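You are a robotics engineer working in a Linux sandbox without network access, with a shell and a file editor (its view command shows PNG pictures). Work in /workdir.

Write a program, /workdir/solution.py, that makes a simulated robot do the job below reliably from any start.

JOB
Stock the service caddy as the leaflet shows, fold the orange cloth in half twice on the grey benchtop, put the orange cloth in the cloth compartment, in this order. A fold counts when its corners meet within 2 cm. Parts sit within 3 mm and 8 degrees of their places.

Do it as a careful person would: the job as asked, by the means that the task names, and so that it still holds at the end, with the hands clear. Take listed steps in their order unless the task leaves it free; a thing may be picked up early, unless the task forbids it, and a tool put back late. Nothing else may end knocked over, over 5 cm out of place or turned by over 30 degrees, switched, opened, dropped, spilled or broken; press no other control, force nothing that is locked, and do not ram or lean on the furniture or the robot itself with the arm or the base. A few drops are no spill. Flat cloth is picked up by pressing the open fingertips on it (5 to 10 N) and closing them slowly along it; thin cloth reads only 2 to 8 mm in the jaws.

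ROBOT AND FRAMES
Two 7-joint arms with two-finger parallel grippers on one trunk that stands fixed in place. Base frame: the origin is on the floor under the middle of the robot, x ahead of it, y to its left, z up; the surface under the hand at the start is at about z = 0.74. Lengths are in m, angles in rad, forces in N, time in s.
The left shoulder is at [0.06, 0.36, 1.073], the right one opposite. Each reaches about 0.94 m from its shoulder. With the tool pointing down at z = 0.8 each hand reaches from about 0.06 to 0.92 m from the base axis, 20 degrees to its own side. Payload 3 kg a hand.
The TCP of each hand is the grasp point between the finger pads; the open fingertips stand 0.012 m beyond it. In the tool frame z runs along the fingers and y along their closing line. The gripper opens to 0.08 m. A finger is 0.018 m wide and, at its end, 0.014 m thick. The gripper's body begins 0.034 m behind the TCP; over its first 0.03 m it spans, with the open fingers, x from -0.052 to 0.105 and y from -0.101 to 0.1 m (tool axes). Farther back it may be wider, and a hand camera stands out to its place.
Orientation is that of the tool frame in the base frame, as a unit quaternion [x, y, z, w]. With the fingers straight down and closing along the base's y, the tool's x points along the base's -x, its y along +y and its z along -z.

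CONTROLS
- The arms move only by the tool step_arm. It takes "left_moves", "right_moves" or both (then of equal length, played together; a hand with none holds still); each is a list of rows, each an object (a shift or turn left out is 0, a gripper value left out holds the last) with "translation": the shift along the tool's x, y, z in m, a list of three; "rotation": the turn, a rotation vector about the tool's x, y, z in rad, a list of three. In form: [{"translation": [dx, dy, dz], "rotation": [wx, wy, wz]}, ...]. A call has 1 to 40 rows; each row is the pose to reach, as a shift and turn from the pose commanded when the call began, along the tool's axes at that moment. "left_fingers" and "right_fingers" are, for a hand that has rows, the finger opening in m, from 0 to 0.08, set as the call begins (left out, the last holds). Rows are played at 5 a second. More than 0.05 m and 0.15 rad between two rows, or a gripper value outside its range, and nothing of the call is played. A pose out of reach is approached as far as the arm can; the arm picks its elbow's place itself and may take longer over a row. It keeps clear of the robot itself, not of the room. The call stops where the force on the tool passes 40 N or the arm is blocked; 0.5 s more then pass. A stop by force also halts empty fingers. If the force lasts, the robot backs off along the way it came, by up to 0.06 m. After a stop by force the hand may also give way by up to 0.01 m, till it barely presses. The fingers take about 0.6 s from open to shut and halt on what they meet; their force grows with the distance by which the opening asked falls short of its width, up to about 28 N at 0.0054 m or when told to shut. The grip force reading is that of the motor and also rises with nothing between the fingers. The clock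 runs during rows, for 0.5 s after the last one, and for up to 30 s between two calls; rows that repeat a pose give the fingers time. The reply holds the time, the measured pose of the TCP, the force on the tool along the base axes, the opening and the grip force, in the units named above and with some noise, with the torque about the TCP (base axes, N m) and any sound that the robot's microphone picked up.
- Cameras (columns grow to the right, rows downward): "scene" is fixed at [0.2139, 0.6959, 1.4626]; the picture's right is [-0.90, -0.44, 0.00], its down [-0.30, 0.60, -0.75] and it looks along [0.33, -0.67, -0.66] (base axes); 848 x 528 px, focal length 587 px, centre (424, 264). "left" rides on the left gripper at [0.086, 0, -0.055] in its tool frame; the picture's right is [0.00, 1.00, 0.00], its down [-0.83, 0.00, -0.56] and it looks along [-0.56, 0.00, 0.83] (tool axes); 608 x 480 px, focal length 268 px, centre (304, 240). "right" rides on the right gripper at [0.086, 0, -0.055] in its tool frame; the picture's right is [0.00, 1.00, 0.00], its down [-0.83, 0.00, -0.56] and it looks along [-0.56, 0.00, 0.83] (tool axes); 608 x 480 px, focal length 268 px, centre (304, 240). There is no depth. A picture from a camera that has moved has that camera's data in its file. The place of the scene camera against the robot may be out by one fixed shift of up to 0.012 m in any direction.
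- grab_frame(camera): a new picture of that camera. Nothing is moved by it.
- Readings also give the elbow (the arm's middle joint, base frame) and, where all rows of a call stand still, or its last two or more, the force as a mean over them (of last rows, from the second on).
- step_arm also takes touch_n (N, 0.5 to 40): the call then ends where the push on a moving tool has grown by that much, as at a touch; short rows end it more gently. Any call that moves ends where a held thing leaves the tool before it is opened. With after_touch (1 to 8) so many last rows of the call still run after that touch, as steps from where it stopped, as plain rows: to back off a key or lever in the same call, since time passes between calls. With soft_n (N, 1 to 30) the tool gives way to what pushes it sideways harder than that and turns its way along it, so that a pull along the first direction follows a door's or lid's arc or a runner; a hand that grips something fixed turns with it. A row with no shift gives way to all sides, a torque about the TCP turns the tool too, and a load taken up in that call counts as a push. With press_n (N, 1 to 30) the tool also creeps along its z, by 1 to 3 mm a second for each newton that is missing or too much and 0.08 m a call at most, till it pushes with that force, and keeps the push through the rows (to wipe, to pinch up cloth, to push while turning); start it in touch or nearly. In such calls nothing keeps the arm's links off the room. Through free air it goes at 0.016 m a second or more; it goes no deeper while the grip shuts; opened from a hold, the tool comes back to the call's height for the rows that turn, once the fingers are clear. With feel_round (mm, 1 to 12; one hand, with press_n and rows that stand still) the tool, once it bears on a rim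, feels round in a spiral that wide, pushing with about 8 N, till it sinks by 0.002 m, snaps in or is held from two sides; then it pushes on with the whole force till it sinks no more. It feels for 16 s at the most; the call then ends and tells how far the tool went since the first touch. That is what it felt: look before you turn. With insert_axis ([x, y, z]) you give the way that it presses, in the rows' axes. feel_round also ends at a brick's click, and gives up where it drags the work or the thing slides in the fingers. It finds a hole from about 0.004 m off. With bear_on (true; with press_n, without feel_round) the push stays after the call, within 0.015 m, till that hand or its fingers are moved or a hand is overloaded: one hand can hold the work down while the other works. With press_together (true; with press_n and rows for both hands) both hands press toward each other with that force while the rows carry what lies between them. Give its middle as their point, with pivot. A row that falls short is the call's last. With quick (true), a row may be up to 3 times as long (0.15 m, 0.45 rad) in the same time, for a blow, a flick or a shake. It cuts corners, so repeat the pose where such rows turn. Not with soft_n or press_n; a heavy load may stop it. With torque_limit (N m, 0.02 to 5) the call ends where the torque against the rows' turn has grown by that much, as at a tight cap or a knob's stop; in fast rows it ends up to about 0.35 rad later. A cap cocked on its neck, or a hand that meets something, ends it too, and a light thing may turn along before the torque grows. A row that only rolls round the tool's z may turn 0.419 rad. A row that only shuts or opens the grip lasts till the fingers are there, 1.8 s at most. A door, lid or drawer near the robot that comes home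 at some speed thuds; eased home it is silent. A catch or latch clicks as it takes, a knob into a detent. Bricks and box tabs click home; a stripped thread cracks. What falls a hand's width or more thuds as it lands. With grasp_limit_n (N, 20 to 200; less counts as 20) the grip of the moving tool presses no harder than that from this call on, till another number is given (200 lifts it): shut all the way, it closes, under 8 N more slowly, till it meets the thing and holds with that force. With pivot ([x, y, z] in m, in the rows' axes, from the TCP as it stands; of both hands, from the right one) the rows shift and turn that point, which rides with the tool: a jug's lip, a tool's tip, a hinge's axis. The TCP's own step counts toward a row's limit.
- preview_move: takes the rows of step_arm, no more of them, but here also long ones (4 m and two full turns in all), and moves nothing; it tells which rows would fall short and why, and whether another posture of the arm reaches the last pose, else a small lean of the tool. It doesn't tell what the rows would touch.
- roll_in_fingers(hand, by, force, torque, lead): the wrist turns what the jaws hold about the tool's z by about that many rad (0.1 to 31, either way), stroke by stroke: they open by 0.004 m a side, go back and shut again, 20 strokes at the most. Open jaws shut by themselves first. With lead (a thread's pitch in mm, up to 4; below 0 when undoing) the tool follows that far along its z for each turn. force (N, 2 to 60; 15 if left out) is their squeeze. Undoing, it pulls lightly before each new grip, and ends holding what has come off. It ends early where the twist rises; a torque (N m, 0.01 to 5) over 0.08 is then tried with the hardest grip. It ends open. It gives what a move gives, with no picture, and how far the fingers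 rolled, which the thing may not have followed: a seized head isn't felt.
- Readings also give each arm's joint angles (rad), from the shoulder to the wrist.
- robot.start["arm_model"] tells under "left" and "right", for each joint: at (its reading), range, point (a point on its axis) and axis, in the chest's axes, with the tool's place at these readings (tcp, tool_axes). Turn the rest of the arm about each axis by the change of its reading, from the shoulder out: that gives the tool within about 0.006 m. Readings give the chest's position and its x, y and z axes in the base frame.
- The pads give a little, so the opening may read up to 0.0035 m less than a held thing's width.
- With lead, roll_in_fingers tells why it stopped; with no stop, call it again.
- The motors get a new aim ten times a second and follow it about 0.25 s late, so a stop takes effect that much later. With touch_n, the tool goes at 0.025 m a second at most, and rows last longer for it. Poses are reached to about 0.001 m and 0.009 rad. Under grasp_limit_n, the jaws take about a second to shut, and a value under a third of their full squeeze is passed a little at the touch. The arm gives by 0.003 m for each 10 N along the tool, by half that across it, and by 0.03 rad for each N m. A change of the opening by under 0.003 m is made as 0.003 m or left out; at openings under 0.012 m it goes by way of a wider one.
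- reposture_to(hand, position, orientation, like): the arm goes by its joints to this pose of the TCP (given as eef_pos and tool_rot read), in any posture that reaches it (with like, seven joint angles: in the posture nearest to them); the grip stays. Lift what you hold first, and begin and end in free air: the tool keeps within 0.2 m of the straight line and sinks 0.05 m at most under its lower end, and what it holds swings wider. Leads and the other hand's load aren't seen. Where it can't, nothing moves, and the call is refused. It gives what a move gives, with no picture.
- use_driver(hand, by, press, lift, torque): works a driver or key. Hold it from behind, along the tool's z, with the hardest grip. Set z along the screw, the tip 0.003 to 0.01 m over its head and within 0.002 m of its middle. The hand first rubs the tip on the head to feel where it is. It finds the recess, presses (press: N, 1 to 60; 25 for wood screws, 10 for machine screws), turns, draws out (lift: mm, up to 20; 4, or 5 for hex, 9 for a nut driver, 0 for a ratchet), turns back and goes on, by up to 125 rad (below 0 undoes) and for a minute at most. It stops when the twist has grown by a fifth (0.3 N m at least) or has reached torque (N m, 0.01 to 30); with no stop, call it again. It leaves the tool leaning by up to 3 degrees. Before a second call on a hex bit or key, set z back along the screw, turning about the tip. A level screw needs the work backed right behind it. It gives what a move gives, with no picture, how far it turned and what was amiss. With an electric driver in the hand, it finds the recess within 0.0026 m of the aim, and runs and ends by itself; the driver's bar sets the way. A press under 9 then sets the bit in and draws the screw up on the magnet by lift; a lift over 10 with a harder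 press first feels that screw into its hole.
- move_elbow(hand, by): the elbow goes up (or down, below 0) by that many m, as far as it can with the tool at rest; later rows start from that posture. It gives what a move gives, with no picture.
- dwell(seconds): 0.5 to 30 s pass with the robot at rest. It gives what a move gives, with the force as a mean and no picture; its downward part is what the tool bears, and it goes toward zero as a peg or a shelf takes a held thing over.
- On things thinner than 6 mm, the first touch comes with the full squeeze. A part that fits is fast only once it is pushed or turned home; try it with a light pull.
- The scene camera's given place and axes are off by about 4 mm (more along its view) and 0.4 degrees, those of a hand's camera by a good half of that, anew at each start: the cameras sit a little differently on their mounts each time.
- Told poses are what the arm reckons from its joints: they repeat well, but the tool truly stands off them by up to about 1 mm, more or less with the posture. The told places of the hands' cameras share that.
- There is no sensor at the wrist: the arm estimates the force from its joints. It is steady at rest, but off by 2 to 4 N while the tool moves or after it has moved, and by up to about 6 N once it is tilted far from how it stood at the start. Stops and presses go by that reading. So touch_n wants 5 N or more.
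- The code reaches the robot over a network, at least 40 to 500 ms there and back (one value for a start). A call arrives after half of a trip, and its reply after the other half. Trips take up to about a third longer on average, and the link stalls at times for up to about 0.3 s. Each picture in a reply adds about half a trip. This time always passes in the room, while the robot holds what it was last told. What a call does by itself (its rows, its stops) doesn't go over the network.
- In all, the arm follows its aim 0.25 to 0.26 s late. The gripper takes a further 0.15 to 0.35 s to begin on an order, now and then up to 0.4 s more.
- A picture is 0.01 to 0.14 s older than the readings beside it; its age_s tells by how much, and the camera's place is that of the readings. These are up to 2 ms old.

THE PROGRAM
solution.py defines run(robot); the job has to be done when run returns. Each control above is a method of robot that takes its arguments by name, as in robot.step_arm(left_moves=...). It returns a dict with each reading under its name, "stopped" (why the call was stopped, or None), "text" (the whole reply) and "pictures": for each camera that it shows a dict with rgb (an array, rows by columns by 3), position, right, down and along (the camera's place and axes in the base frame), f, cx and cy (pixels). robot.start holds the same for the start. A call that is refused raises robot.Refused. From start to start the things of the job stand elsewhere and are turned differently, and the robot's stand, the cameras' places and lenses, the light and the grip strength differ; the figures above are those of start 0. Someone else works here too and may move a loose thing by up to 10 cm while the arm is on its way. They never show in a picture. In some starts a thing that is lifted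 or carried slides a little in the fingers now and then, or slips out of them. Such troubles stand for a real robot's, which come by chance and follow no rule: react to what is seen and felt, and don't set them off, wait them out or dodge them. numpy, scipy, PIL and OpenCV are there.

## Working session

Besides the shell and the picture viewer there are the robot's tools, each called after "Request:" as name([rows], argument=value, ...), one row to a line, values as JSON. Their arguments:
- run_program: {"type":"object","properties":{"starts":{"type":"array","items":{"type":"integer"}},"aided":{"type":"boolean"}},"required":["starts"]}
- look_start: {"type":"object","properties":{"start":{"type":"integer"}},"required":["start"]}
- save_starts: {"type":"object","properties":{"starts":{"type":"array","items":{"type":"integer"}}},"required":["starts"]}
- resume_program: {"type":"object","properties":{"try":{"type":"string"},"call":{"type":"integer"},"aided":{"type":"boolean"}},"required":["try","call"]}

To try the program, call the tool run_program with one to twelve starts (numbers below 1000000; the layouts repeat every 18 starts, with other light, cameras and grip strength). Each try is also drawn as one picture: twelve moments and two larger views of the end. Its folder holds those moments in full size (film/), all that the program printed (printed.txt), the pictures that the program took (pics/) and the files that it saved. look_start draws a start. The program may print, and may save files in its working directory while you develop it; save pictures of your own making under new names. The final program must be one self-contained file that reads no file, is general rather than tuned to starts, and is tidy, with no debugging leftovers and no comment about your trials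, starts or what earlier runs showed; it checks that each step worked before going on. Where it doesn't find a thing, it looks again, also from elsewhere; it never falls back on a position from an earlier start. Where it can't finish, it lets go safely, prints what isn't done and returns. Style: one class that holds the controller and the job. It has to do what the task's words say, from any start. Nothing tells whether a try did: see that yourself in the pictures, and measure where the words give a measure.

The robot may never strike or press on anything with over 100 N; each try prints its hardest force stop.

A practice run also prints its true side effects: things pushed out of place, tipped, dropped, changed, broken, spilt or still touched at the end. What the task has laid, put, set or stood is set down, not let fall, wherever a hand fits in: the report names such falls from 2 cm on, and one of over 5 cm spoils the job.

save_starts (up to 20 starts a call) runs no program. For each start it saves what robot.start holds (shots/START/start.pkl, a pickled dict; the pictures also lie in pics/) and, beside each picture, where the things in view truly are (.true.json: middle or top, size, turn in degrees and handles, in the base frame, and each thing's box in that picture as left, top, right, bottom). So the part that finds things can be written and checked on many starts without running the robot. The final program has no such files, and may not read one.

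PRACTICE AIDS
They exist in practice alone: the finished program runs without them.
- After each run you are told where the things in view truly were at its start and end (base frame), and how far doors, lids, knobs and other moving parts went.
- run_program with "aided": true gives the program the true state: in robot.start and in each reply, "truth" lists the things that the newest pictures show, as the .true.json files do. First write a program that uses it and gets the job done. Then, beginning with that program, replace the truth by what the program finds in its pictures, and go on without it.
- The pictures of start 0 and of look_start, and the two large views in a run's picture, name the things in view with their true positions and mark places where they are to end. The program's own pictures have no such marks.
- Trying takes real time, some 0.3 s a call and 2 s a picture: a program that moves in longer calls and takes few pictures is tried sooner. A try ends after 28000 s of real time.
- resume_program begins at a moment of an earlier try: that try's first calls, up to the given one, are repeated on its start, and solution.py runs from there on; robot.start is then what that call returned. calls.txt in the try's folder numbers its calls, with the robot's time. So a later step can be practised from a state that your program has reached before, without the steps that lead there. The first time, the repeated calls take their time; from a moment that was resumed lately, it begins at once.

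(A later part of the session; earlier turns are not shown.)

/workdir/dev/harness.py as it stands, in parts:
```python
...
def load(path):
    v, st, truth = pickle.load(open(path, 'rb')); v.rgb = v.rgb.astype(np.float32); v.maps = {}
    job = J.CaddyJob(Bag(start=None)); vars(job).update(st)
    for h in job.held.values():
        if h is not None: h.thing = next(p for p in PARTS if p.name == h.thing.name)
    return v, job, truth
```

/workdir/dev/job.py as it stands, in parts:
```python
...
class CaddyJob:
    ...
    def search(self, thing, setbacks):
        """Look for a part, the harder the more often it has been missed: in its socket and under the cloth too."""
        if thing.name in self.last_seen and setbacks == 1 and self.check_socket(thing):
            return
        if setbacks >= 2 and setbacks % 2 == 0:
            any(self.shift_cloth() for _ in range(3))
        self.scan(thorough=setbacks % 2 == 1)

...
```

Request:
run_program(starts=[54,55,57,58,59,60,61,62,64,66,69,74], aided=true)

```text
start 54: the program ran to its end; ended at 937 s after 398 calls; force stops 2, the hardest at 40 N; side effects: none; picture: runs/063_start54/film.png
truly, at the start (base frame, m): white cleaner bottle middle [0.739, 0.281, 0.776], turned -87.0 degrees; black battery pack middle [0.481, 0.226, 0.769], turned -85.0 degrees; green screw tube middle [0.579, 0.274, 0.769], turned -154.0 degrees; brown oil bottle middle [0.428, 0.224, 0.77], turned -32.0 degrees; yellow grease pot middle [0.646, 0.203, 0.76], turned 83.0 degrees; purple fuse box middle [0.45, 0.021, 0.76], turned -17.0 degrees; blue servo tester middle [0.528, 0.068, 0.767], turned 132.0 degrees; red horn box middle [0.642, 0.092, 0.761], turned 133.0 degrees; orange cloth middle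 [0.563, -0.093, 0.757], its own corners [[0.652, -0.069, 0.741], [0.584, -0.129, 0.74], [0.512, -0.116, 0.777], [0.596, -0.027, 0.746]], 22% lying open; grey benchtop top [0.642, -0.075, 0.74], turned -90.0 degrees; cloth compartment top [0.496, -0.353, 0.744], turned -90.0 degrees; service caddy middle [0.555, -0.353, 0.752], turned -90.0 degrees; service caddy leaflet middle [0.8, -0.012, 0.873], turned -92.0 degrees
truly, at the end (base frame, m): black battery pack middle [0.683, -0.331, 0.773], turned -91.0 degrees; green screw tube middle [0.682, -0.378, 0.773], turned -106.0 degrees; brown oil bottle middle [0.683, -0.425, 0.774], turned 23.0 degrees; yellow grease pot middle [0.62, -0.283, 0.764], turned 89.0 degrees; purple fuse box middle [0.62, -0.33, 0.764], turned 90.0 degrees; blue servo tester middle [0.62, -0.377, 0.771], turned -90.0 degrees; red horn box middle [0.62, -0.424, 0.765], turned -90.0 degrees; orange cloth middle [0.495, -0.341, 0.747], its own corners [[0.429, -0.265, 0.745], [0.435, -0.277, 0.764], [0.426, -0.271, 0.753], [0.439, -0.282, 0.75]], 26% lying open; grey benchtop top [0.642, -0.075, 0.74], turned -90.0 degrees; cloth compartment top [0.495, -0.353, 0.744], turned -90.0 degrees; service caddy middle [0.555, -0.354, 0.752], turned -90.0 degrees; teal t-shirt middle [0.555, -0.721, 0.779], its own corners (two of the hem, then the upper outer ends) [[0.55, -0.802, 0.746], [0.532, -0.726, 0.745], [0.653, -0.705, 0.745], [0.482, -0.782, 0.747]], the middle of its top edge [0.608, -0.629, 0.746], 17% lying open; white basket middle [0.565, -0.73, 0.78], turned 0.0 degrees
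The caddy is stocked and the folded cloth lies in its compartment.
OK 1662

start 55: the program ran to its end; ended at 2608 s after 934 calls; force stops 1, the hardest at 40 N; side effects: wiper is still touched; picture: runs/063_start55/film.png
truly, at the start (base frame, m): white cleaner bottle middle [0.459, 0.33, 0.776], turned 22.0 degrees; black battery pack middle [0.608, 0.089, 0.769], turned -7.0 degrees; green screw tube middle [0.844, 0.235, 0.769], turned 165.0 degrees; brown oil bottle middle [0.642, 0.3, 0.77], turned 80.0 degrees; yellow grease pot middle [0.79, 0.235, 0.76], turned -88.0 degrees; purple fuse box middle [0.491, 0.055, 0.76], turned -73.0 degrees; blue servo tester middle [0.677, 0.07, 0.767], turned -146.0 degrees; red horn box middle [0.649, 0.13, 0.761], turned -15.0 degrees; orange cloth middle [0.601, -0.024, 0.759], its own corners [[0.705, -0.006, 0.743], [0.648, -0.066, 0.741], [0.545, -0.014, 0.741], [0.658, 0.035, 0.756]], 24% lying open; grey benchtop top [0.693, -0.075, 0.74], turned -90.0 degrees; cloth compartment top [0.546, -0.353, 0.744], turned -90.0 degrees; service caddy middle [0.605, -0.353, 0.752], turned -90.0 degrees; service caddy leaflet middle [0.879, -0.039, 0.873], turned -91.0 degrees
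truly, at the end (base frame, m): white cleaner bottle middle [0.734, -0.284, 0.78], turned 71.0 degrees; black battery pack middle [0.734, -0.33, 0.773], turned 89.0 degrees; green screw tube middle [0.734, -0.378, 0.773], turned -113.0 degrees; brown oil bottle middle [0.734, -0.424, 0.774], turned 129.0 degrees; yellow grease pot middle [0.672, -0.282, 0.764], turned -80.0 degrees; purple fuse box middle [0.672, -0.33, 0.764], turned -90.0 degrees; blue servo tester middle [0.671, -0.377, 0.771], turned -90.0 degrees; red horn box middle [0.671, -0.424, 0.765], turned 90.0 degrees; orange cloth middle [0.581, -0.025, 0.766], its own corners [[0.632, 0.111, 0.748], [0.526, -0.078, 0.744], [0.594, -0.123, 0.792], [0.576, 0.112, 0.741]], 27% lying open; grey benchtop top [0.693, -0.075, 0.74], turned -90.0 degrees; cloth compartment top [0.546, -0.353, 0.744], turned -90.0 degrees; service caddy middle [0.606, -0.353, 0.752], turned -90.0 degrees; service caddy leaflet middle [0.879, -0.039, 0.873], turned -91.0 degrees; teal t-shirt middle [0.605, -0.721, 0.779], its own corners (two of the hem, then the upper outer ends) [[0.601, -0.801, 0.746], [0.583, -0.726, 0.745], [0.704, -0.704, 0.745], [0.532, -0.782, 0.747]], the middle of its top edge [0.658, -0.629, 0.746], 17% lying open; white basket middle [0.615, -0.73, 0.78], turned 0.0 degrees
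truly, parts that move: door lever turns from 0 (shut) to 40 (open) degrees: -0 at the start, -0 to -0 on the way, -0 at the end
Stopped: cap. Not done: fold the cloth twice and put it in its compartment.
EXC TimeoutError('cap')

start 57: the program ran to its end; ended at 2600 s after 1012 calls; force stops 7, the hardest at 40 N; side effects: wiper is still touched; picture: runs/063_start57/film.png
truly, at the start (base frame, m): white cleaner bottle middle [0.561, 0.076, 0.776], turned -81.0 degrees; black battery pack middle [0.639, 0.124, 0.769], turned -73.0 degrees; green screw tube middle [0.499, 0.112, 0.769], turned -136.0 degrees; brown oil bottle middle [0.42, 0.155, 0.77], turned 130.0 degrees; yellow grease pot middle [0.674, 0.217, 0.76], turned 134.0 degrees; purple fuse box middle [0.406, 0.246, 0.76], turned 25.0 degrees; blue servo tester middle [0.403, -0.012, 0.767], turned 49.0 degrees; red horn box middle [0.558, 0.161, 0.761], turned -144.0 degrees; orange cloth middle [0.413, -0.062, 0.762], its own corners [[0.515, -0.057, 0.741], [0.438, -0.114, 0.741], [0.381, -0.102, 0.741], [0.415, 0.014, 0.746]], 24% lying open; grey benchtop top [0.593, -0.125, 0.74], turned -90.0 degrees; cloth compartment top [0.446, -0.403, 0.744], turned -90.0 degrees; service caddy middle [0.505, -0.403, 0.752], turned -90.0 degrees; service caddy leaflet middle [0.777, -0.063, 0.873], turned -92.0 degrees
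truly, at the end (base frame, m): green screw tube middle [0.631, -0.426, 0.773], turned 10.0 degrees; brown oil bottle middle [0.63, -0.472, 0.774], turned -170.0 degrees; purple fuse box middle [0.57, -0.377, 0.764], turned 89.0 degrees; blue servo tester middle [0.569, -0.424, 0.771], turned 89.0 degrees; red horn box middle [0.568, -0.471, 0.765], turned -91.0 degrees; orange cloth middle [0.456, -0.402, 0.748], its own corners [[0.384, -0.336, 0.744], [0.389, -0.331, 0.745], [0.396, -0.318, 0.746], [0.399, -0.35, 0.745]], 27% lying open; grey benchtop top [0.593, -0.125, 0.74], turned -90.0 degrees; cloth compartment top [0.444, -0.398, 0.744], turned -91.0 degrees; service caddy middle [0.504, -0.399, 0.752], turned -91.0 degrees; teal t-shirt middle [0.505, -0.771, 0.779], its own corners (two of the hem, then the upper outer ends) [[0.501, -0.852, 0.746], [0.483, -0.776, 0.745], [0.604, -0.754, 0.745], [0.432, -0.832, 0.747]], the middle of its top edge [0.558, -0.679, 0.746], 17% lying open
Stopped: cap. Not done: fold the cloth twice and put it in its compartment.
EXC TimeoutError('cap')

start 58: the program ran to its end; ended at 767 s after 359 calls; force stops 1, the hardest at 40 N; side effects: none; picture: runs/063_start58/film.png
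truly, at the start (base frame, m): white cleaner bottle middle [0.388, 0.097, 0.776], turned 80.0 degrees; black battery pack middle [0.663, 0.199, 0.769], turned 95.0 degrees; green screw tube middle [0.312, 0.223, 0.769], turned 31.0 degrees; brown oil bottle middle [0.49, 0.187, 0.77], turned -139.0 degrees; yellow grease pot middle [0.513, 0.105, 0.76], turned -59.0 degrees; purple fuse box middle [0.456, 0.128, 0.76], turned 144.0 degrees; blue servo tester middle [0.264, 0.255, 0.767], turned -75.0 degrees; red horn box middle [0.6, 0.226, 0.761], turned -58.0 degrees; orange cloth middle [0.364, -0.044, 0.758], its own corners [[0.476, -0.007, 0.741], [0.392, -0.078, 0.741], [0.278, -0.062, 0.741], [0.428, -0.013, 0.767]], 25% lying open; grey benchtop top [0.543, -0.125, 0.74], turned -90.0 degrees; cloth compartment top [0.396, -0.403, 0.744], turned -90.0 degrees; service caddy middle [0.455, -0.403, 0.752], turned -90.0 degrees; service caddy leaflet middle [0.729, -0.082, 0.873], turned -91.0 degrees; door lever middle [0.872, 0.512, 1.021], turned to -0.0 degrees (shut 0.0, open 40.0)
truly, at the end (base frame, m): white cleaner bottle middle [0.584, -0.332, 0.78], turned 138.0 degrees; black battery pack middle [0.584, -0.379, 0.773], turned -90.0 degrees; green screw tube middle [0.583, -0.427, 0.773], turned 96.0 degrees; brown oil bottle middle [0.584, -0.474, 0.774], turned -145.0 degrees; yellow grease pot middle [0.521, -0.332, 0.764], turned -46.0 degrees; purple fuse box middle [0.521, -0.379, 0.764], turned -90.0 degrees; blue servo tester middle [0.521, -0.427, 0.771], turned -91.0 degrees; red horn box middle [0.522, -0.474, 0.765], turned -90.0 degrees; orange cloth middle [0.399, -0.385, 0.747], its own corners [[0.324, -0.321, 0.749], [0.331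, -0.315, 0.75], [0.33, -0.314, 0.745], [0.34, -0.314, 0.749]], 27% lying open; grey benchtop top [0.543, -0.125, 0.74], turned -90.0 degrees; cloth compartment top [0.396, -0.403, 0.744], turned -90.0 degrees; service caddy middle [0.456, -0.403, 0.752], turned -90.0 degrees; teal t-shirt middle [0.455, -0.771, 0.779], its own corners (two of the hem, then the upper outer ends) [[0.451, -0.852, 0.746], [0.433, -0.776, 0.745], [0.554, -0.754, 0.745], [0.382, -0.832, 0.747]], the middle of its top edge [0.508, -0.679, 0.746], 17% lying open; white basket middle [0.465, -0.78, 0.78], turned 0.0 degrees
truly, parts that move: door lever turns from 0 (shut) to 40 (open) degrees: -0 at the start, -0 to -0 on the way, -0 at the end
The caddy is stocked and the folded cloth lies in its compartment.
OK 1011

start 59: the program ran to its end; ended at 2602 s after 951 calls; force stops 4, the hardest at 40 N; side effects: wiper is still touched; picture: runs/063_start59/film.png
truly, at the start (base frame, m): white cleaner bottle middle [0.373, 0.054, 0.776], turned 152.0 degrees; black battery pack middle [0.698, 0.254, 0.769], turned 89.0 degrees; green screw tube middle [0.532, 0.179, 0.769], turned 71.0 degrees; brown oil bottle middle [0.423, 0.228, 0.77], turned -49.0 degrees; yellow grease pot middle [0.301, 0.086, 0.76], turned -54.0 degrees; purple fuse box middle [0.304, 0.007, 0.76], turned -100.0 degrees; blue servo tester middle [0.498, 0.258, 0.767], turned 123.0 degrees; red horn box middle [0.452, 0.111, 0.761], turned -155.0 degrees; orange cloth middle [0.389, -0.144, 0.761], its own corners [[0.489, -0.13, 0.741], [0.423, -0.193, 0.741], [0.333, -0.155, 0.743], [0.438, -0.104, 0.76]], 21% lying open; grey benchtop top [0.543, -0.125, 0.74], turned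 -90.0 degrees; cloth compartment top [0.396, -0.403, 0.744], turned -90.0 degrees; service caddy leaflet middle [0.698, 0.0, 0.873], turned -88.0 degrees; service caddy middle [0.455, -0.403, 0.752], turned -90.0 degrees; door lever middle [0.872, 0.512, 1.021], turned to -0.0 degrees (shut 0.0, open 40.0)
truly, at the end (base frame, m): white cleaner bottle middle [0.584, -0.334, 0.78], turned 145.0 degrees; black battery pack middle [0.584, -0.381, 0.773], turned 90.0 degrees; green screw tube middle [0.584, -0.428, 0.773], turned 46.0 degrees; brown oil bottle middle [0.583, -0.475, 0.774], turned 6.0 degrees; yellow grease pot middle [0.521, -0.333, 0.764], turned -53.0 degrees; purple fuse box middle [0.521, -0.38, 0.764], turned -90.0 degrees; blue servo tester middle [0.521, -0.427, 0.771], turned 90.0 degrees; red horn box middle [0.521, -0.474, 0.765], turned -90.0 degrees; orange cloth middle [0.478, -0.023, 0.747], its own corners [[0.514, 0.136, 0.747], [0.575, -0.114, 0.76], [0.516, -0.151, 0.746], [0.322, -0.019, 0.752]], 41% lying open; grey benchtop top [0.543, -0.125, 0.74], turned -90.0 degrees; cloth compartment top [0.396, -0.403, 0.744], turned -90.0 degrees; service caddy leaflet middle [0.698, 0.0, 0.873], turned -88.0 degrees; service caddy middle [0.455, -0.403, 0.752], turned -90.0 degrees
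truly, parts that move: door lever turns from 0 (shut) to 40 (open) degrees: -0 at the start, -0 to -0 on the way, -0 at the end
Stopped: cap. Not done: fold the cloth twice and put it in its compartment.
EXC TimeoutError('cap')

start 60: the program ran to its end; ended at 2601 s after 1067 calls; force stops 7, the hardest at 40 N; side effects: wiper is still touched; picture: runs/063_start60/film.png
truly, at the start (base frame, m): white cleaner bottle middle [0.643, -0.035, 0.776], turned 77.0 degrees; black battery pack middle [0.466, 0.133, 0.769], turned 58.0 degrees; green screw tube middle [0.551, 0.044, 0.769], turned -47.0 degrees; brown oil bottle middle [0.506, 0.009, 0.77], turned -7.0 degrees; yellow grease pot middle [0.687, 0.175, 0.76], turned 49.0 degrees; purple fuse box middle [0.628, 0.077, 0.76], turned -109.0 degrees; blue servo tester middle [0.448, -0.029, 0.767], turned -96.0 degrees; red horn box middle [0.581, 0.217, 0.761], turned 116.0 degrees; orange cloth middle [0.523, -0.141, 0.76], its own corners [[0.621, -0.098, 0.746], [0.566, -0.177, 0.741], [0.461, -0.163, 0.748], [0.514, -0.081, 0.743]], 22% lying open; grey benchtop top [0.642, -0.125, 0.74], turned -90.0 degrees; cloth compartment top [0.496, -0.403, 0.744], turned -90.0 degrees; service caddy middle [0.555, -0.403, 0.752], turned -90.0 degrees; service caddy leaflet middle [0.828, -0.076, 0.873], turned -89.0 degrees
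truly, at the end (base frame, m): white cleaner bottle middle [0.684, -0.333, 0.78], turned -51.0 degrees; black battery pack middle [0.684, -0.381, 0.773], turned 90.0 degrees; green screw tube middle [0.683, -0.427, 0.773], turned 34.0 degrees; brown oil bottle middle [0.683, -0.475, 0.774], turned 59.0 degrees; yellow grease pot middle [0.621, -0.333, 0.764], turned 84.0 degrees; purple fuse box middle [0.622, -0.38, 0.764], turned -90.0 degrees; blue servo tester middle [0.621, -0.427, 0.771], turned -90.0 degrees; red horn box middle [0.622, -0.474, 0.765], turned 90.0 degrees; orange cloth middle [0.484, 0.242, 0.748], its own corners [[0.415, 0.17, 0.742], [0.448, 0.22, 0.776], [0.417, 0.195, 0.787], [0.409, 0.174, 0.741]], 26% lying open; grey benchtop top [0.642, -0.125, 0.74], turned -90.0 degrees; cloth compartment top [0.496, -0.403, 0.744], turned -90.0 degrees; service caddy middle [0.555, -0.403, 0.752], turned -90.0 degrees; teal t-shirt middle [0.555, -0.771, 0.779], its own corners (two of the hem, then the upper outer ends) [[0.55, -0.852, 0.746], [0.532, -0.776, 0.745], [0.653, -0.755, 0.745], [0.482, -0.832, 0.747]], the middle of its top edge [0.608, -0.679, 0.746], 17% lying open; white basket middle [0.565, -0.78, 0.78], turned 0.0 degrees; service caddy leaflet middle [0.828, -0.076, 0.873], turned -89.0 degrees
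truly, parts that move: door lever turns from 0 (shut) to 40 (open) degrees: -0 at the start, -0 to -0 on the way, -0 at the end
Stopped: cap. Not done: fold the cloth twice and put it in its compartment.
EXC TimeoutError('cap')

start 61: the program ran to its end; ended at 1710 s after 630 calls; force stops 3, the hardest at 40 N; side effects: none; picture: runs/063_start61/film.png
truly, at the start (base frame, m): white cleaner bottle middle [0.544, 0.141, 0.776], turned 91.0 degrees; black battery pack middle [0.34, 0.174, 0.769], turned 34.0 degrees; green screw tube middle [0.463, 0.168, 0.769], turned 12.0 degrees; brown oil bottle middle [0.491, 0.241, 0.77], turned 160.0 degrees; yellow grease pot middle [0.566, 0.256, 0.76], turned 63.0 degrees; purple fuse box middle [0.63, 0.268, 0.76], turned 173.0 degrees; blue servo tester middle [0.597, 0.03, 0.767], turned 50.0 degrees; red horn box middle [0.483, 0.051, 0.761], turned 25.0 degrees; orange cloth middle [0.487, -0.084, 0.757], its own corners [[0.58, -0.037, 0.741], [0.505, -0.125, 0.741], [0.444, -0.105, 0.77], [0.529, 0.005, 0.741]], 23% lying open; grey benchtop top [0.592, -0.075, 0.74], turned -90.0 degrees; cloth compartment top [0.446, -0.353, 0.744], turned -90.0 degrees; service caddy leaflet middle [0.742, -0.017, 0.873], turned -89.0 degrees; service caddy middle [0.505, -0.353, 0.752], turned -90.0 degrees
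truly, at the end (base frame, m): white cleaner bottle middle [0.632, -0.284, 0.78], turned 153.0 degrees; black battery pack middle [0.632, -0.331, 0.773], turned 91.0 degrees; green screw tube middle [0.633, -0.378, 0.773], turned 71.0 degrees; brown oil bottle middle [0.632, -0.425, 0.774], turned -144.0 degrees; yellow grease pot middle [0.57, -0.284, 0.764], turned 58.0 degrees; purple fuse box middle [0.57, -0.331, 0.764], turned -90.0 degrees; blue servo tester middle [0.57, -0.377, 0.771], turned 90.0 degrees; red horn box middle [0.571, -0.425, 0.765], turned 90.0 degrees; orange cloth middle [0.443, -0.345, 0.748], its own corners [[0.367, -0.281, 0.754], [0.373, -0.276, 0.746], [0.373, -0.275, 0.745], [0.387, -0.275, 0.761]], 26% lying open; grey benchtop top [0.592, -0.075, 0.74], turned -90.0 degrees; cloth compartment top [0.444, -0.354, 0.744], turned -90.0 degrees; service caddy middle [0.504, -0.354, 0.752], turned -90.0 degrees; teal t-shirt middle [0.505, -0.721, 0.779], its own corners (two of the hem, then the upper outer ends) [[0.5, -0.802, 0.746], [0.482, -0.726, 0.745], [0.603, -0.705, 0.745], [0.432, -0.782, 0.747]], the middle of its top edge [0.558, -0.629, 0.746], 17% lying open; white basket middle [0.515, -0.73, 0.78], turned 0.0 degrees
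truly, parts that move: door lever turns from 0 (shut) to 40 (open) degrees: -0 at the start, -0 to -0 on the way, -0 at the end
The caddy is stocked and the folded cloth lies in its compartment.
OK 3331

start 62: the program ran to its end; ended at 2600 s after 995 calls; force stops 7, the hardest at 40 N; side effects: wiper is still touched; picture: runs/063_start62/film.png
truly, at the start (base frame, m): white cleaner bottle middle [0.349, 0.187, 0.776], turned -163.0 degrees; black battery pack middle [0.477, 0.223, 0.769], turned 84.0 degrees; green screw tube middle [0.716, 0.252, 0.769], turned -35.0 degrees; brown oil bottle middle [0.488, 0.121, 0.77], turned 13.0 degrees; yellow grease pot middle [0.616, 0.216, 0.76], turned 4.0 degrees; purple fuse box middle [0.385, -0.053, 0.76], turned 64.0 degrees; blue servo tester middle [0.406, 0.164, 0.767], turned 137.0 degrees; red horn box middle [0.404, 0.086, 0.761], turned 24.0 degrees; orange cloth middle [0.437, -0.129, 0.756], its own corners [[0.524, -0.053, 0.742], [0.505, -0.136, 0.741], [0.381, -0.176, 0.741], [0.327, -0.089, 0.741]], 29% lying open; grey benchtop top [0.592, -0.125, 0.74], turned -90.0 degrees; cloth compartment top [0.446, -0.403, 0.744], turned -90.0 degrees; service caddy middle [0.505, -0.403, 0.752], turned -90.0 degrees; service caddy leaflet middle [0.722, -0.073, 0.873], turned -91.0 degrees
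truly, at the end (base frame, m): white cleaner bottle middle [0.633, -0.332, 0.78], turned -96.0 degrees; black battery pack middle [0.634, -0.38, 0.773], turned 90.0 degrees; green screw tube middle [0.633, -0.427, 0.773], turned 44.0 degrees; brown oil bottle middle [0.633, -0.474, 0.774], turned 75.0 degrees; yellow grease pot middle [0.571, -0.332, 0.764], turned 10.0 degrees; purple fuse box middle [0.571, -0.38, 0.764], turned 90.0 degrees; blue servo tester middle [0.571, -0.427, 0.771], turned -89.0 degrees; red horn box middle [0.571, -0.474, 0.765], turned 90.0 degrees; orange cloth middle [0.487, 0.012, 0.744], its own corners [[0.519, -0.135, 0.742], [0.527, 0.143, 0.747], [0.368, 0.164, 0.741], [0.361, -0.125, 0.742]], 71% lying open; grey benchtop top [0.592, -0.125, 0.74], turned -90.0 degrees; service caddy middle [0.505, -0.403, 0.752], turned -90.0 degrees; service caddy leaflet middle [0.722, -0.073, 0.873], turned -91.0 degrees
truly, parts that move: door lever turns from 0 (shut) to 40 (open) degrees: -0 at the start, -0 to -0 on the way, -0 at the end
Stopped: cap. Not done: fold the cloth twice and put it in its compartment.
EXC TimeoutError('cap')

start 64: the program ran to its end; ended at 1937 s after 731 calls; force stops 7, the hardest at 40 N; side effects: none; picture: runs/063_start64/film.png
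truly, at the start (base frame, m): white cleaner bottle middle [0.418, 0.068, 0.776], turned -57.0 degrees; black battery pack middle [0.577, 0.17, 0.769], turned -145.0 degrees; green screw tube middle [0.313, 0.154, 0.769], turned -126.0 degrees; brown oil bottle middle [0.678, 0.138, 0.77], turned 38.0 degrees; yellow grease pot middle [0.59, 0.093, 0.76], turned -32.0 degrees; purple fuse box middle [0.56, -0.02, 0.76], turned -122.0 degrees; blue servo tester middle [0.338, -0.058, 0.767], turned 153.0 degrees; red horn box middle [0.49, 0.117, 0.761], turned 26.0 degrees; orange cloth middle [0.378, -0.168, 0.762], its own corners [[0.452, -0.082, 0.741], [0.427, -0.194, 0.741], [0.329, -0.185, 0.743], [0.379, -0.097, 0.751]], 21% lying open; grey benchtop top [0.543, -0.175, 0.74], turned -90.0 degrees; cloth compartment top [0.396, -0.453, 0.744], turned -90.0 degrees; service caddy middle [0.455, -0.453, 0.752], turned -90.0 degrees; service caddy leaflet middle [0.736, -0.137, 0.873], turned -89.0 degrees
truly, at the end (base frame, m): white cleaner bottle middle [0.585, -0.383, 0.78], turned 3.0 degrees; black battery pack middle [0.584, -0.43, 0.773], turned -90.0 degrees; green screw tube middle [0.585, -0.477, 0.773], turned -74.0 degrees; brown oil bottle middle [0.584, -0.524, 0.774], turned 98.0 degrees; yellow grease pot middle [0.522, -0.382, 0.764], turned 4.0 degrees; purple fuse box middle [0.523, -0.429, 0.764], turned -90.0 degrees; blue servo tester middle [0.522, -0.477, 0.771], turned -90.0 degrees; red horn box middle [0.522, -0.523, 0.765], turned 90.0 degrees; orange cloth middle [0.398, -0.444, 0.748], its own corners [[0.324, -0.378, 0.746], [0.331, -0.38, 0.756], [0.337, -0.368, 0.761], [0.335, -0.372, 0.75]], 27% lying open; grey benchtop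 top [0.543, -0.175, 0.74], turned -90.0 degrees; cloth compartment top [0.396, -0.453, 0.744], turned -90.0 degrees; service caddy middle [0.456, -0.453, 0.752], turned -90.0 degrees; teal t-shirt middle [0.455, -0.821, 0.779], its own corners (two of the hem, then the upper outer ends) [[0.451, -0.902, 0.746], [0.433, -0.826, 0.745], [0.554, -0.804, 0.745], [0.382, -0.882, 0.747]], the middle of its top edge [0.508, -0.729, 0.746], 17% lying open; white basket middle [0.465, -0.83, 0.78], turned 0.0 degrees
truly, parts that move: door lever turns from 0 (shut) to 40 (open) degrees: -0 at the start, -0 to -0 on the way, -0 at the end
The caddy is stocked and the folded cloth lies in its compartment.
OK 3698

start 66: the program ran to its end; ended at 1051 s after 414 calls; force stops 2, the hardest at 40 N; side effects: none; picture: runs/063_start66/film.png
truly, at the start (base frame, m): white cleaner bottle middle [0.38, 0.059, 0.776], turned 60.0 degrees; black battery pack middle [0.579, 0.038, 0.769], turned 19.0 degrees; green screw tube middle [0.327, 0.048, 0.769], turned 25.0 degrees; brown oil bottle middle [0.337, -0.136, 0.77], turned -127.0 degrees; yellow grease pot middle [0.705, 0.097, 0.76], turned -39.0 degrees; purple fuse box middle [0.455, 0.07, 0.76], turned 64.0 degrees; blue servo tester middle [0.364, -0.023, 0.767], turned -97.0 degrees; red horn box middle [0.589, 0.171, 0.761], turned -106.0 degrees; orange cloth middle [0.467, -0.157, 0.76], its own corners [[0.568, -0.165, 0.742], [0.515, -0.214, 0.741], [0.387, -0.186, 0.741], [0.484, -0.073, 0.741]], 24% lying open; grey benchtop top [0.543, -0.225, 0.74], turned -90.0 degrees; cloth compartment top [0.396, -0.503, 0.744], turned -90.0 degrees; service caddy middle [0.455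, -0.503, 0.752], turned -90.0 degrees; service caddy leaflet middle [0.736, -0.19, 0.873], turned -91.0 degrees
truly, at the end (base frame, m): white cleaner bottle middle [0.583, -0.433, 0.78], turned 119.0 degrees; black battery pack middle [0.584, -0.481, 0.773], turned 90.0 degrees; green screw tube middle [0.583, -0.528, 0.773], turned 80.0 degrees; brown oil bottle middle [0.583, -0.575, 0.774], turned -60.0 degrees; yellow grease pot middle [0.522, -0.432, 0.764], turned -9.0 degrees; purple fuse box middle [0.521, -0.48, 0.764], turned 90.0 degrees; blue servo tester middle [0.521, -0.526, 0.771], turned -90.0 degrees; red horn box middle [0.521, -0.574, 0.765], turned -90.0 degrees; orange cloth middle [0.402, -0.493, 0.747], its own corners [[0.332, -0.425, 0.75], [0.337, -0.419, 0.745], [0.338, -0.417, 0.745], [0.338, -0.426, 0.761]], 26% lying open; grey benchtop top [0.543, -0.225, 0.74], turned -90.0 degrees; cloth compartment top [0.396, -0.503, 0.744], turned -90.0 degrees; service caddy middle [0.455, -0.503, 0.752], turned -90.0 degrees; teal t-shirt middle [0.455, -0.871, 0.779], its own corners (two of the hem, then the upper outer ends) [[0.451, -0.952, 0.746], [0.433, -0.876, 0.745], [0.554, -0.854, 0.745], [0.382, -0.932, 0.747]], the middle of its top edge [0.508, -0.779, 0.746], 17% lying open; white basket middle [0.465, -0.88, 0.78], turned 0.0 degrees
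truly, parts that move: door lever turns from 0 (shut) to 40 (open) degrees: -0 at the start, -0 to -0 on the way, -0 at the end
The caddy is stocked and the folded cloth lies in its compartment.
OK 1977

start 69: the program ran to its end; ended at 706 s after 350 calls; force stops 1, the hardest at 40 N; side effects: none; picture: runs/063_start69/film.png
truly, at the start (base frame, m): white cleaner bottle middle [0.314, 0.112, 0.776], turned 168.0 degrees; black battery pack middle [0.349, 0.032, 0.769], turned 47.0 degrees; green screw tube middle [0.527, 0.233, 0.769], turned -10.0 degrees; brown oil bottle middle [0.449, 0.154, 0.77], turned 178.0 degrees; yellow grease pot middle [0.59, 0.277, 0.76], turned -130.0 degrees; purple fuse box middle [0.684, 0.246, 0.76], turned -55.0 degrees; blue servo tester middle [0.475, 0.284, 0.767], turned -95.0 degrees; red horn box middle [0.519, 0.112, 0.761], turned -47.0 degrees; orange cloth middle [0.504, -0.031, 0.754], its own corners [[0.571, 0.043, 0.741], [0.53, -0.069, 0.741], [0.458, -0.056, 0.778], [0.56, 0.014, 0.742]], 24% lying open; grey benchtop top [0.543, -0.075, 0.74], turned -90.0 degrees; cloth compartment top [0.396, -0.353, 0.744], turned -90.0 degrees; service caddy leaflet middle [0.722, -0.013, 0.873], turned -91.0 degrees; service caddy middle [0.455, -0.353, 0.752], turned -90.0 degrees
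truly, at the end (base frame, m): white cleaner bottle middle [0.584, -0.281, 0.78], turned -140.0 degrees; black battery pack middle [0.583, -0.328, 0.773], turned 91.0 degrees; green screw tube middle [0.583, -0.374, 0.773], turned 49.0 degrees; brown oil bottle middle [0.584, -0.421, 0.774], turned -124.0 degrees; yellow grease pot middle [0.521, -0.281, 0.764], turned -140.0 degrees; purple fuse box middle [0.521, -0.327, 0.764], turned 90.0 degrees; blue servo tester middle [0.522, -0.374, 0.771], turned -90.0 degrees; red horn box middle [0.521, -0.421, 0.765], turned 90.0 degrees; orange cloth middle [0.397, -0.339, 0.747], its own corners [[0.334, -0.265, 0.755], [0.329, -0.267, 0.745], [0.328, -0.268, 0.745], [0.341, -0.279, 0.753]], 26% lying open; grey benchtop top [0.543, -0.075, 0.74], turned -90.0 degrees; cloth compartment top [0.396, -0.352, 0.744], turned -90.0 degrees; service caddy middle [0.455, -0.352, 0.752], turned -90.0 degrees; teal t-shirt middle [0.455, -0.721, 0.779], its own corners (two of the hem, then the upper outer ends) [[0.451, -0.802, 0.746], [0.433, -0.726, 0.745], [0.554, -0.704, 0.745], [0.382, -0.782, 0.747]], the middle of its top edge [0.508, -0.629, 0.746], 17% lying open; white basket middle [0.465, -0.73, 0.78], turned 0.0 degrees
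The caddy is stocked and the folded cloth lies in its compartment.
OK 986

start 74: the program ran to its end; ended at 791 s after 309 calls; force stops 0; side effects: none; picture: runs/063_start74/film.png
truly, at the start (base frame, m): white cleaner bottle middle [0.696, 0.245, 0.776], turned 138.0 degrees; black battery pack middle [0.511, 0.242, 0.769], turned 169.0 degrees; green screw tube middle [0.355, 0.042, 0.769], turned -119.0 degrees; brown oil bottle middle [0.385, 0.148, 0.77], turned 63.0 degrees; yellow grease pot middle [0.623, 0.245, 0.76], turned 83.0 degrees; purple fuse box middle [0.318, 0.204, 0.76], turned 102.0 degrees; blue servo tester middle [0.418, 0.062, 0.767], turned 125.0 degrees; red horn box middle [0.446, 0.188, 0.761], turned 44.0 degrees; orange cloth middle [0.41, -0.131, 0.758], its own corners [[0.507, -0.075, 0.741], [0.454, -0.155, 0.741], [0.361, -0.137, 0.765], [0.436, -0.07, 0.761]], 23% lying open; grey benchtop top [0.543, -0.125, 0.74], turned -90.0 degrees; cloth compartment top [0.396, -0.403, 0.744], turned -90.0 degrees; service caddy middle [0.455, -0.403, 0.752], turned -90.0 degrees; service caddy leaflet middle [0.652, -0.067, 0.873], turned -91.0 degrees
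truly, at the end (base frame, m): white cleaner bottle middle [0.583, -0.333, 0.78], turned -131.0 degrees; black battery pack middle [0.583, -0.381, 0.773], turned -90.0 degrees; green screw tube middle [0.583, -0.427, 0.773], turned -61.0 degrees; brown oil bottle middle [0.583, -0.474, 0.774], turned 119.0 degrees; yellow grease pot middle [0.521, -0.334, 0.764], turned 13.0 degrees; purple fuse box middle [0.521, -0.38, 0.764], turned 90.0 degrees; blue servo tester middle [0.521, -0.428, 0.771], turned -90.0 degrees; red horn box middle [0.521, -0.475, 0.765], turned 90.0 degrees; orange cloth middle [0.399, -0.397, 0.748], its own corners [[0.34, -0.322, 0.763], [0.341, -0.325, 0.757], [0.327, -0.327, 0.745], [0.331, -0.327, 0.745]], 26% lying open; grey benchtop top [0.543, -0.125, 0.74], turned -90.0 degrees; cloth compartment top [0.396, -0.403, 0.744], turned -90.0 degrees; service caddy middle [0.455, -0.404, 0.752], turned -90.0 degrees; teal t-shirt middle [0.455, -0.771, 0.779], its own corners (two of the hem, then the upper outer ends) [[0.451, -0.852, 0.746], [0.433, -0.776, 0.745], [0.554, -0.754, 0.745], [0.382, -0.832, 0.747]], the middle of its top edge [0.508, -0.679, 0.746], 17% lying open; white basket middle [0.465, -0.78, 0.78], turned 0.0 degrees
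truly, parts that move: door lever turns from 0 (shut) to 40 (open) degrees: -0 at the start, -0 to -0 on the way, -0 at the end
The caddy is stocked and the folded cloth lies in its compartment.
OK 1130
```

```bash
cd /workdir/dev; python3 cs.py '063_*' | sed 's/#s[0-9]* //g; s/|[0-9]*:/|/g; s/#w[0-9.]* //g; s/#jut [0-9]* //g; s/#j[0-9-]* L[0-9]* //g; s/ c[0-9,]*//g; s/, /,/g; s/ |/|/g; s/ e[-0-9,]* l[0-9,]*//g; s/0\././g'
```

```text
54: t325|.22 T|.59 P|.34 P|.38 T|.36 P w108!|.3 P w23!|.76 H|.79 H|.84 M|.49 #F1 [[-5,-7,19],[-5,-17,1]] #q [.3,.1,.9,1.5,2.1] H|.83 M|.5 #F1 [[-3,12,5],[6,10,11]] #q [.2,.1,.4,.5,.8]|.26 #pre d20/29 w0|.26 #F2 [[3,7,7],[7,-2,8],[12,8,17]] d14/22 #q [.2,.0,.0,.0,.0,.6] #pre d19/29 w0 #q [.3,.1,.0,.0,.3,.3] #STOWED + [[10,-17,5],[-3,-6,8],[6,-12,19]] d20/23 out -7 T936
55: t392|.24 T|.36 P|.36 P|.72 Hv|.97 M|.49 #F1 [[-5,-1,24],[1,-11,8]] #q [.9,.0,.5,.4,.8]|.25 #pre d20/20 w0|.25 #F2 [[-3,8,5],[1,-12,7],[3,-7,9]] d20/20 #q [.3,.0,.1,.1,.7,2.4] T|.4 P|.32 P|.75 P SLIP|.35 T w112!|.33 P|.73 H|.86 M|.48 #F1 [[-12,-8,19],[-7,-7,0]] #q [.9,.0,.5,.2,1.0]|.26 #pre d18/25 w0|.26 #F2 [[-2,-11,0],[-9,6,7],[-3,-8,13]] d18/20 #q [.1,.2,.0,.0,.5,.4] #STOWED - [[-115,-43,4],[-139,-44,4],[20,75,7]] d199/199 none out 82|.36 T|.27 P|.64 H|.94 Hv w80|.95 M|.51 #F1 [[-1,5,3],[3,12,3]] #q [.1,.6,.4,.9,1.1]|.25 #pre d14/25 w0|.25 #F2 [[2,9,1],[1,0,2],[1,10,11]] d10/15 #q [.2,.0,.2,.0,.3,.3] #pre d21/24 w0 #q [.5,1.0,.1,.2,1.2,.2] #STOWED - [[8,0,2],[-1,0,3],[17,8,10]] d20/21 out -12|.27 T|.35 P|.45 H|.6 P|.79 H|.96 M|.48 #F1 [[-1,6,4],[20,-12,0]] #q [.1,2.0,1.3,1.6,3.7] Hv|.8 M|.51 #F1 [[0,4,1],[-14,7,1]] #q [.0,.7,1.2,1.2,.6] Hv|.84 M|.5 #F1 [[-25,-2,20],[17,10,1]] #q [.4,.5,.4,.7,2.2] H|.84 M|.51 #F1 [[0,3,0],[0,6,10]] #q [.1,.4,.3,.5,.7]|.26 #pre d6/9 w0|.26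 #F2 [[0,5,5],[0,0,6],[0,6,7]] d6/9 #q [.5,.0,.2,.0,.2,1.3] T|.33 P w74 nohang nolay_out KEEP|.37 P|.27 P|.45 T|.33 P|.38 P w0|.59 P|.55 P w49 nohang nolay_out KEEP T2607
57: t457|.18 T|.27 P|.26 P|.36 T|.31 P w126!|.37 P nohang nolay_out KEEP|.28 P|.31 P|.75 H|.86 M|.49 #F1 [[-2,2,7],[-49,-28,5]] #q [.4,.3,.7,1.6,1.1] H nohang nolay_out KEEP|.36 P|.29 P|.27 T|.31 P w25!|.26 P|.63 Hv|.85 M|.49 #F1 [[6,1,28],[-2,-8,2]] none Hv STOP|.79 M|.5 #F1 [[0,10,5],[0,9,2]] #q [.2,.1,.5,1.0,1.1] Hv STOP|.5 P SLIP nolay_out KEEP|.3 P w61|.52 P|.79 H|.89 M|.49 #F1 [[1,-3,15],[15,15,0]] #q [.0,.0,.5,.3,1.3] H w112!|.83 Hv|.94 M|.49 #F1 [[4,-4,19],[-7,-10,6]] #q [.0,.3,1.1,.3,1.1]|.26 #pre d15/21 w0|.26 #F2 [[16,2,2],[5,-10,6],[-1,-1,16]] d17/22 #q [.5,.1,.4,.1,.8,.5] #pre d35/38 w0 #q [.7,2.9,.7,.6,1.6,1.2] #STOWED - [[6,-35,1],[-15,-25,2],[-16,-26,2]] d36/36 out 6|.27 T w0 w47|.29 P|.3 P|.43 T|.34 P w403! w4|.7 P nohang nolay_out KEEP|.33 P w32!|.28 P|.74 Hv|.93 P|.78 Hv|.93 Hv|.97 Hv|.89 M|.48 #F1 [[2,-5,21],[12,14,2]] #q [.0,.3,.8,.4,1.2]|.25 #pre d18/24 w0|.25 #F2 [[14,15,3],[-3,8,6],[-3,4,15]] d21/24 #q [.5,.0,.3,.0,.4,.5] #pre d28/31 w0 T2600
58: t455|.25 T|.4 P w99!|.57 P w8|.81 M|.49 #F1 [[0,3,3],[0,5,7]] #q [.1,.1,.7,.1,.7]|.24 #pre d8/10 w0|.24 #F2 [[1,4,4],[-1,-2,7],[-1,6,8]] d8/10 #q [.2,.0,.0,.0,.2,.2] #pre d17/17 w0 #q [.4,.2,.2,.1,.5,.3] #STOWED + [[-6,-7,4],[10,0,4],[1,-1,5]] d17/17 out -7 T766
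59: t492|.21 T|.35 P w79|.4 P w22!|.75 H STOP|.83 M|.5 #F1 [[-3,10,8],[-2,6,1]] #q [.1,.3,.5,.4,.7]|.25 #pre d17/26 w0|.26 #F2 [[2,-3,0],[3,-3,2],[14,7,19]] d16/25 #q [.5,.0,.4,.2,.1,1.4] T SLIP nohang KEEP|.2 P|.22 P|.4 T|.53 P w7|.64 H|.94 M|.52 #F1 [[-3,0,13],[-36,16,13]] #q [.1,1.2,1.2,.4,.9] P|.45 P|.44 T|.45 P|.55 P|.79 Hv|.83 M|.5 #F1 [[3,22,2],[-37,27,14]] #q [.2,.2,1.7,.8,2.8] P w0|.28 P|.43 T|.24 P|.32 P STOP w104!|.67 H|.8 Hv|.91 M|.54 #F1 [[-30,-14,5],[46,18,0]] #q [1.8,1.7,.5,.4,.7] Hv|.74 H|.9 M|.48 #F1 [[-2,-4,1],[20,4,0]] #q [.5,1.3,.8,.8,2.0] Hv|.73 H|.93 M|.49 #F1 [[-1,0,1],[22,5,0]] #q [.4,1.1,.6,1.2,3.0] Hv|.73 M|.5 #F1 [[-3,-13,3],[-13,15,0]] #q [.1,1.0,1.8,1.7,.7] Hv w76|.49 P w50|.31 T|.41 P|.47 P|.74 Hv|.85 M|.51 #F1 [[3,-7,1],[-4,4,5]] #q [.1,.3,.4,.2,.8]|.26 #pre d13/17 w0|.26 #F2 [[-2,3,2],[2,0,8],[0,6,9]] d6/11 #q [.5,.0,.2,.2,.2,1.5] T w7|.25 P|.44 P T2601
60: t701|.19 T|.39 P|.41 P|.76 P|.32 T|.25 P w22!|.27 P w110 w88|.22 T|.42 P|.72 P nohang nolay_out KEEP|.31 P|.3 P|.65 P SLIP nolay_out KEEP|.26 P w22!|.28 P w48|.54 P|.3 T|.3 P|.26 P|.32 T|.36 P w24!|.38 P w202! w0|.34 T w200!|.23 P|.3 P|.68 P|.67 Hv|.8 H|.95 M|.51 #F1 [[-7,17,4],[15,11,1]] #q [.0,.4,.4,1.1,1.9] H STOP|.83 M|.48 #F1 [[-8,-8,14],[1,-13,1]] #q [.1,.2,.5,1.0,.6]|.25 #pre d28/35 w0|.25 #F2 [[-1,-15,1],[21,-10,16],[10,9,20]] d26/33 #q [.0,.0,.2,.6,.3,2.6] T|.35 P|.35 P w9|.37 T w24!|.38 P|.27 P w0|.69 H|.86 M|.51 #F1 [[-34,-18,18],[-1,-21,3]] #q [1.4,.5,.2,1.4,.7] Hv|.85 M|.49 #F1 [[23,-15,5],[7,-6,1]] #q [.5,.4,.8,.2,1.1] T2601
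61: t340|.23 T|.28 P|.26 P|.36 T|.35 P w27!|.39 P nohang nolay_out KEEP|.28 P|.48 P|.37 T w0 w69|.28 P|.21 P w27!|.2 T|.28 P|.38 P|.26 T w246!|.35 P|.42 P nohang nolay_out KEEP|.32 P w48|.29 P|.59 P nohang nolay_out KEEP|.35 P|.31 P w111|.52 P w75|.67 H|.79 H|.84 M|.5 #F1 [[0,5,5],[-3,15,2]] #q [.1,.3,.8,.6,.9]|.26 #pre d15/28 w0|.26 #F2 [[-3,8,2],[3,-1,7],[4,10,17]] d11/20 #q [.3,.5,.1,.0,.4,.4] #pre d22/26 w0 #q [.5,.4,.1,.2,.9,.5] #STOWED + [[0,-1,1],[-6,-6,9],[14,0,16]] d21/22 out -17 T1709
62: t301|.29 T w105|.36 P w27!|.52 P|.74 H STOP w0|.78 H|.8 M|.5 #F1 [[-2,7,7],[3,4,1]] #q [.3,.8,.2,.3,1.0] H|.71 H|.79 M|.51 #F1 [[-1,5,7],[7,15,12]] #q [.0,.3,.3,.2,1.0] H|.73 M nohang nofold_once KEEP|.26 P|.28 P|.37 T|.41 P|.46 P w25!|.53 P w25!|.25 T w25!|.34 P|.56 P|.74 H|.83 H w195!|.73 M|.51 #F1 [[-155,0,7],[139,19,14]] #q [.9,.5,.8,2.3,1.8] H|.71 H|.74 M|.5 #F1 [[3,-2,13],[2,4,0]] #q [.1,.1,.9,.4,.9]|.25 #pre d6/20 w0|.25 #F2 [[3,3,0],[4,5,4],[3,6,11]] d7/13 #q [.5,.1,.1,.0,.3,.3] #pre d17/22 w0 #q [.7,.6,.4,.2,1.0,.2] #STOWED - [[8,1,0],[7,-1,2],[14,8,10]] d16/19 out -14|.26 T nohang|.25 T|.2 P|.18 P|.48 T|.38 P|.51 P|.76 H|.82 H|.81 M|.5 #F1 [[-7,20,4],[-3,6,3]] #q [.1,.2,.7,.2,.8]|.25 #pre d25/31 w0|.26 #F2 [[-4,2,2],[1,1,9],[5,21,16]] d22/27 #q [.3,.0,.1,.0,.3,.4] #pre d32/36 w0 #q [.7,1.2,.3,.2,1.1,.3] #STOWED - [[-3,0,3],[5,8,7],[27,9,11]] d31/32 out -6|.27 T|.47 P w0|.37 P|.3 T|.37 P|.47 P nohang nolay_out KEEP|.37 P|.35 P|.78 H w105|.85 M|.48 #F1 [[-17,-4,29],[0,18,5]] #q [.3,.0,.8,.8,3.5] H w298!|.71 H T2600
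64: t287|.21 T|.34 P|.74 P w0 w0 nopinch|.71 P nolay_out KEEP|.33 P|.36 P|.71 H|.85 M|.5 #F1 [[-1,-9,2],[-20,0,2]] #q [.2,1.5,.3,2.9,.8] H|.83 M|.52 #F1 [[6,-19,12],[53,-26,0]] none P STOP w23! w4 w86|.85 M|.49 #F1 [[-1,-1,2],[-18,-3,2]] #q [.4,1.7,.4,2.1,1.0] Hv STOP|.83 M|.47 #F1 [[-19,19,7],[-6,9,2]] #q [.0,1.1,.4,.1,.8] nofold_again|.47 T w203!|.35 P|.35 P|.66 P STOP|.62 P|.8 P w0|.71 T|.46 P nohang nolay_out KEEP|.39 P|.41 P nohang nolay_out KEEP|.29 P|.42 P SLIP nolay_out KEEP|.32 P w0|.42 P w8|.8 P|.83 H STOP w0|.95 Hv w20!|.96 M|.5 #F1 [[7,-3,4],[-1,-5,1]] #q [.1,.1,.4,.1,.4]|.25 #pre d12/22 w0|.25 #F2 [[-1,-4,1],[6,0,14],[4,0,17]] d8/17 #q [.7,.0,.3,.0,.1,.7] #pre d18/27 w0 #q [.8,.7,.2,.2,.8,.3] #STOWED + [[11,6,4],[7,-2,10],[13,10,15]] d16/22 out -11 T1937
66: t288|.24 T|.36 P|.4 P nohang nolay_out KEEP|.32 P w76|.41 P w24! SLIP nolay_out KEEP|.37 P w109|.94 M|.51 #F1 [[-36,-12,20],[0,8,0]] #q [1.4,1.0,.5,.6,1.3] H STOP w0|.51 P|.8 H|.89 M|.48 #F1 [[-18,-5,7],[0,-9,3]] #q [.6,.9,.1,1.2,.8] Hv w73|.8 M|.49 #F1 [[1,6,12],[2,4,1]] #q [.0,.2,.6,.3,1.0]|.26 #pre d11/24 w0|.26 #F2 [[2,3,1],[4,-1,5],[8,3,19]] d9/21 #q [.4,.0,.4,.1,.1,1.0] #pre d10/18 w0 #q [.5,.4,.6,.1,.5,.3] #STOWED + [[1,2,0],[-5,-6,5],[1,-7,16]] d10/18 out -7 T1051
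69: t388|.24 T|.28 P|.8 H w393!|.87 M|.49 #F1 [[13,-6,5],[-2,2,0]] #q [.3,.2,.3,.1,.5]|.26 #pre d17/21 w0|.26 #F2 [[-2,3,0],[16,13,8],[2,5,12]] d21/22 #q [.4,.0,.1,.0,.1,.2] #pre d14/18 w0 #q [.1,.2,.1,.2,.4,.2] #STOWED + [[-1,-1,0],[12,-12,8],[5,2,10]] d17/19 out -10 T705
74: t354|.23 T|.32 P|.5 P|.66 H|.79 H|.81 M|.51 #F1 [[3,-9,15],[0,6,0]] #q [.1,.4,.8,.3,.8]|.26 #pre d23/32 w0|.26 #F2 [[0,-6,0],[4,6,13],[5,-2,15]] d13/18 #q [.5,.0,.1,.0,.2,.7] #pre d16/28 w0 #q [.2,.0,.3,.4,.4,.2] #STOWED + [[-4,0,0],[10,2,12],[9,5,18]] d14/23 out -16 T791
```

```bash
cd /workdir/dev
cat > v9.py <<'E'
from v1 import *
def seq(g):
    for d in sorted(glob.glob('/workdir/runs/'+g)):
        fs=sorted(glob.glob(d+'/cloth/*.png'),key=lambda p:p[-8:-4])
        for a,b in zip(fs,fs[1:]):
            if b.split('/')[-1][0]=='a': yield d,int(a[-8:-4]),int(b[-8:-4])
if __name__=='__main__':
  for d,a,b in seq(sys.argv[1]):
    (r0,T0),(r1,T1)=[pickle.load(open(f'{d}/cloth/{n:04d}.pkl','rb')) for n in (a,b)]
    o0,o1=np.array(T0['own_corners']),np.array(T1['own_corners']); ix=np.argsort(o0[:,0]); 
    nl,nr=sorted(ix[:2],key=lambda i:-o0[i,1]); fl,fr=sorted(ix[2:],key=lambda i:-o0[i,1])
    L=[l for l in open(d+'/log.txt') if l.split()[0].isdigit() and a<=int(l.split()[0])<=b]
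    w=[re.search(r' w(\S+)',l).group(1) for l in L if 'press_n' in l and "fingers': 0.0}" in l]
    f=lambda v:'%4.0f%4.0f%4.0f'%tuple(1e3*v)
    z=lambda o,i:np.r_[0,0,.74]
    hi=r1[:,0].max()
    print(d[-2:],'%4d'%a,'%.2f'%T0['lies_open'],'i%d'%fl,'pre',f(o0[fl]-o0[nl]),'|',f(o0[fr]-o0[nr]),' post far-near',f(o1[fl]-o1[nl]),'|',f(o1[fr]-o1[nr]),' len %3.0f %3.0f'%(1e3*(hi-o1[nl,0]),1e3*(hi-o1[nr,0])),'w',*['%.0f'%(1e4*float(x)) for x in w])
E
python3 v9.py '063_*'
```

```text
54  295 0.84 i2 pre  207   7  10 |  219  15  16  post far-near    5   7 -19 |    5  17  -1  len 136 147 w 21 23
54  324 0.83 i1 pre  218  -3  -3 |  189  -3  -8  post far-near    3 -12  -5 |   -6 -10 -11  len 144 139 w 28 23Traceback (most recent call last):
  File "/workdir/dev/v9.py", line 12, in <module>
    L=[l for l in open(d+'/log.txt') if l.split()[0].isdigit() and a<=int(l.split()[0])<=b]
                                        ~~~~~~~~~^^^
IndexError: list index out of range
```

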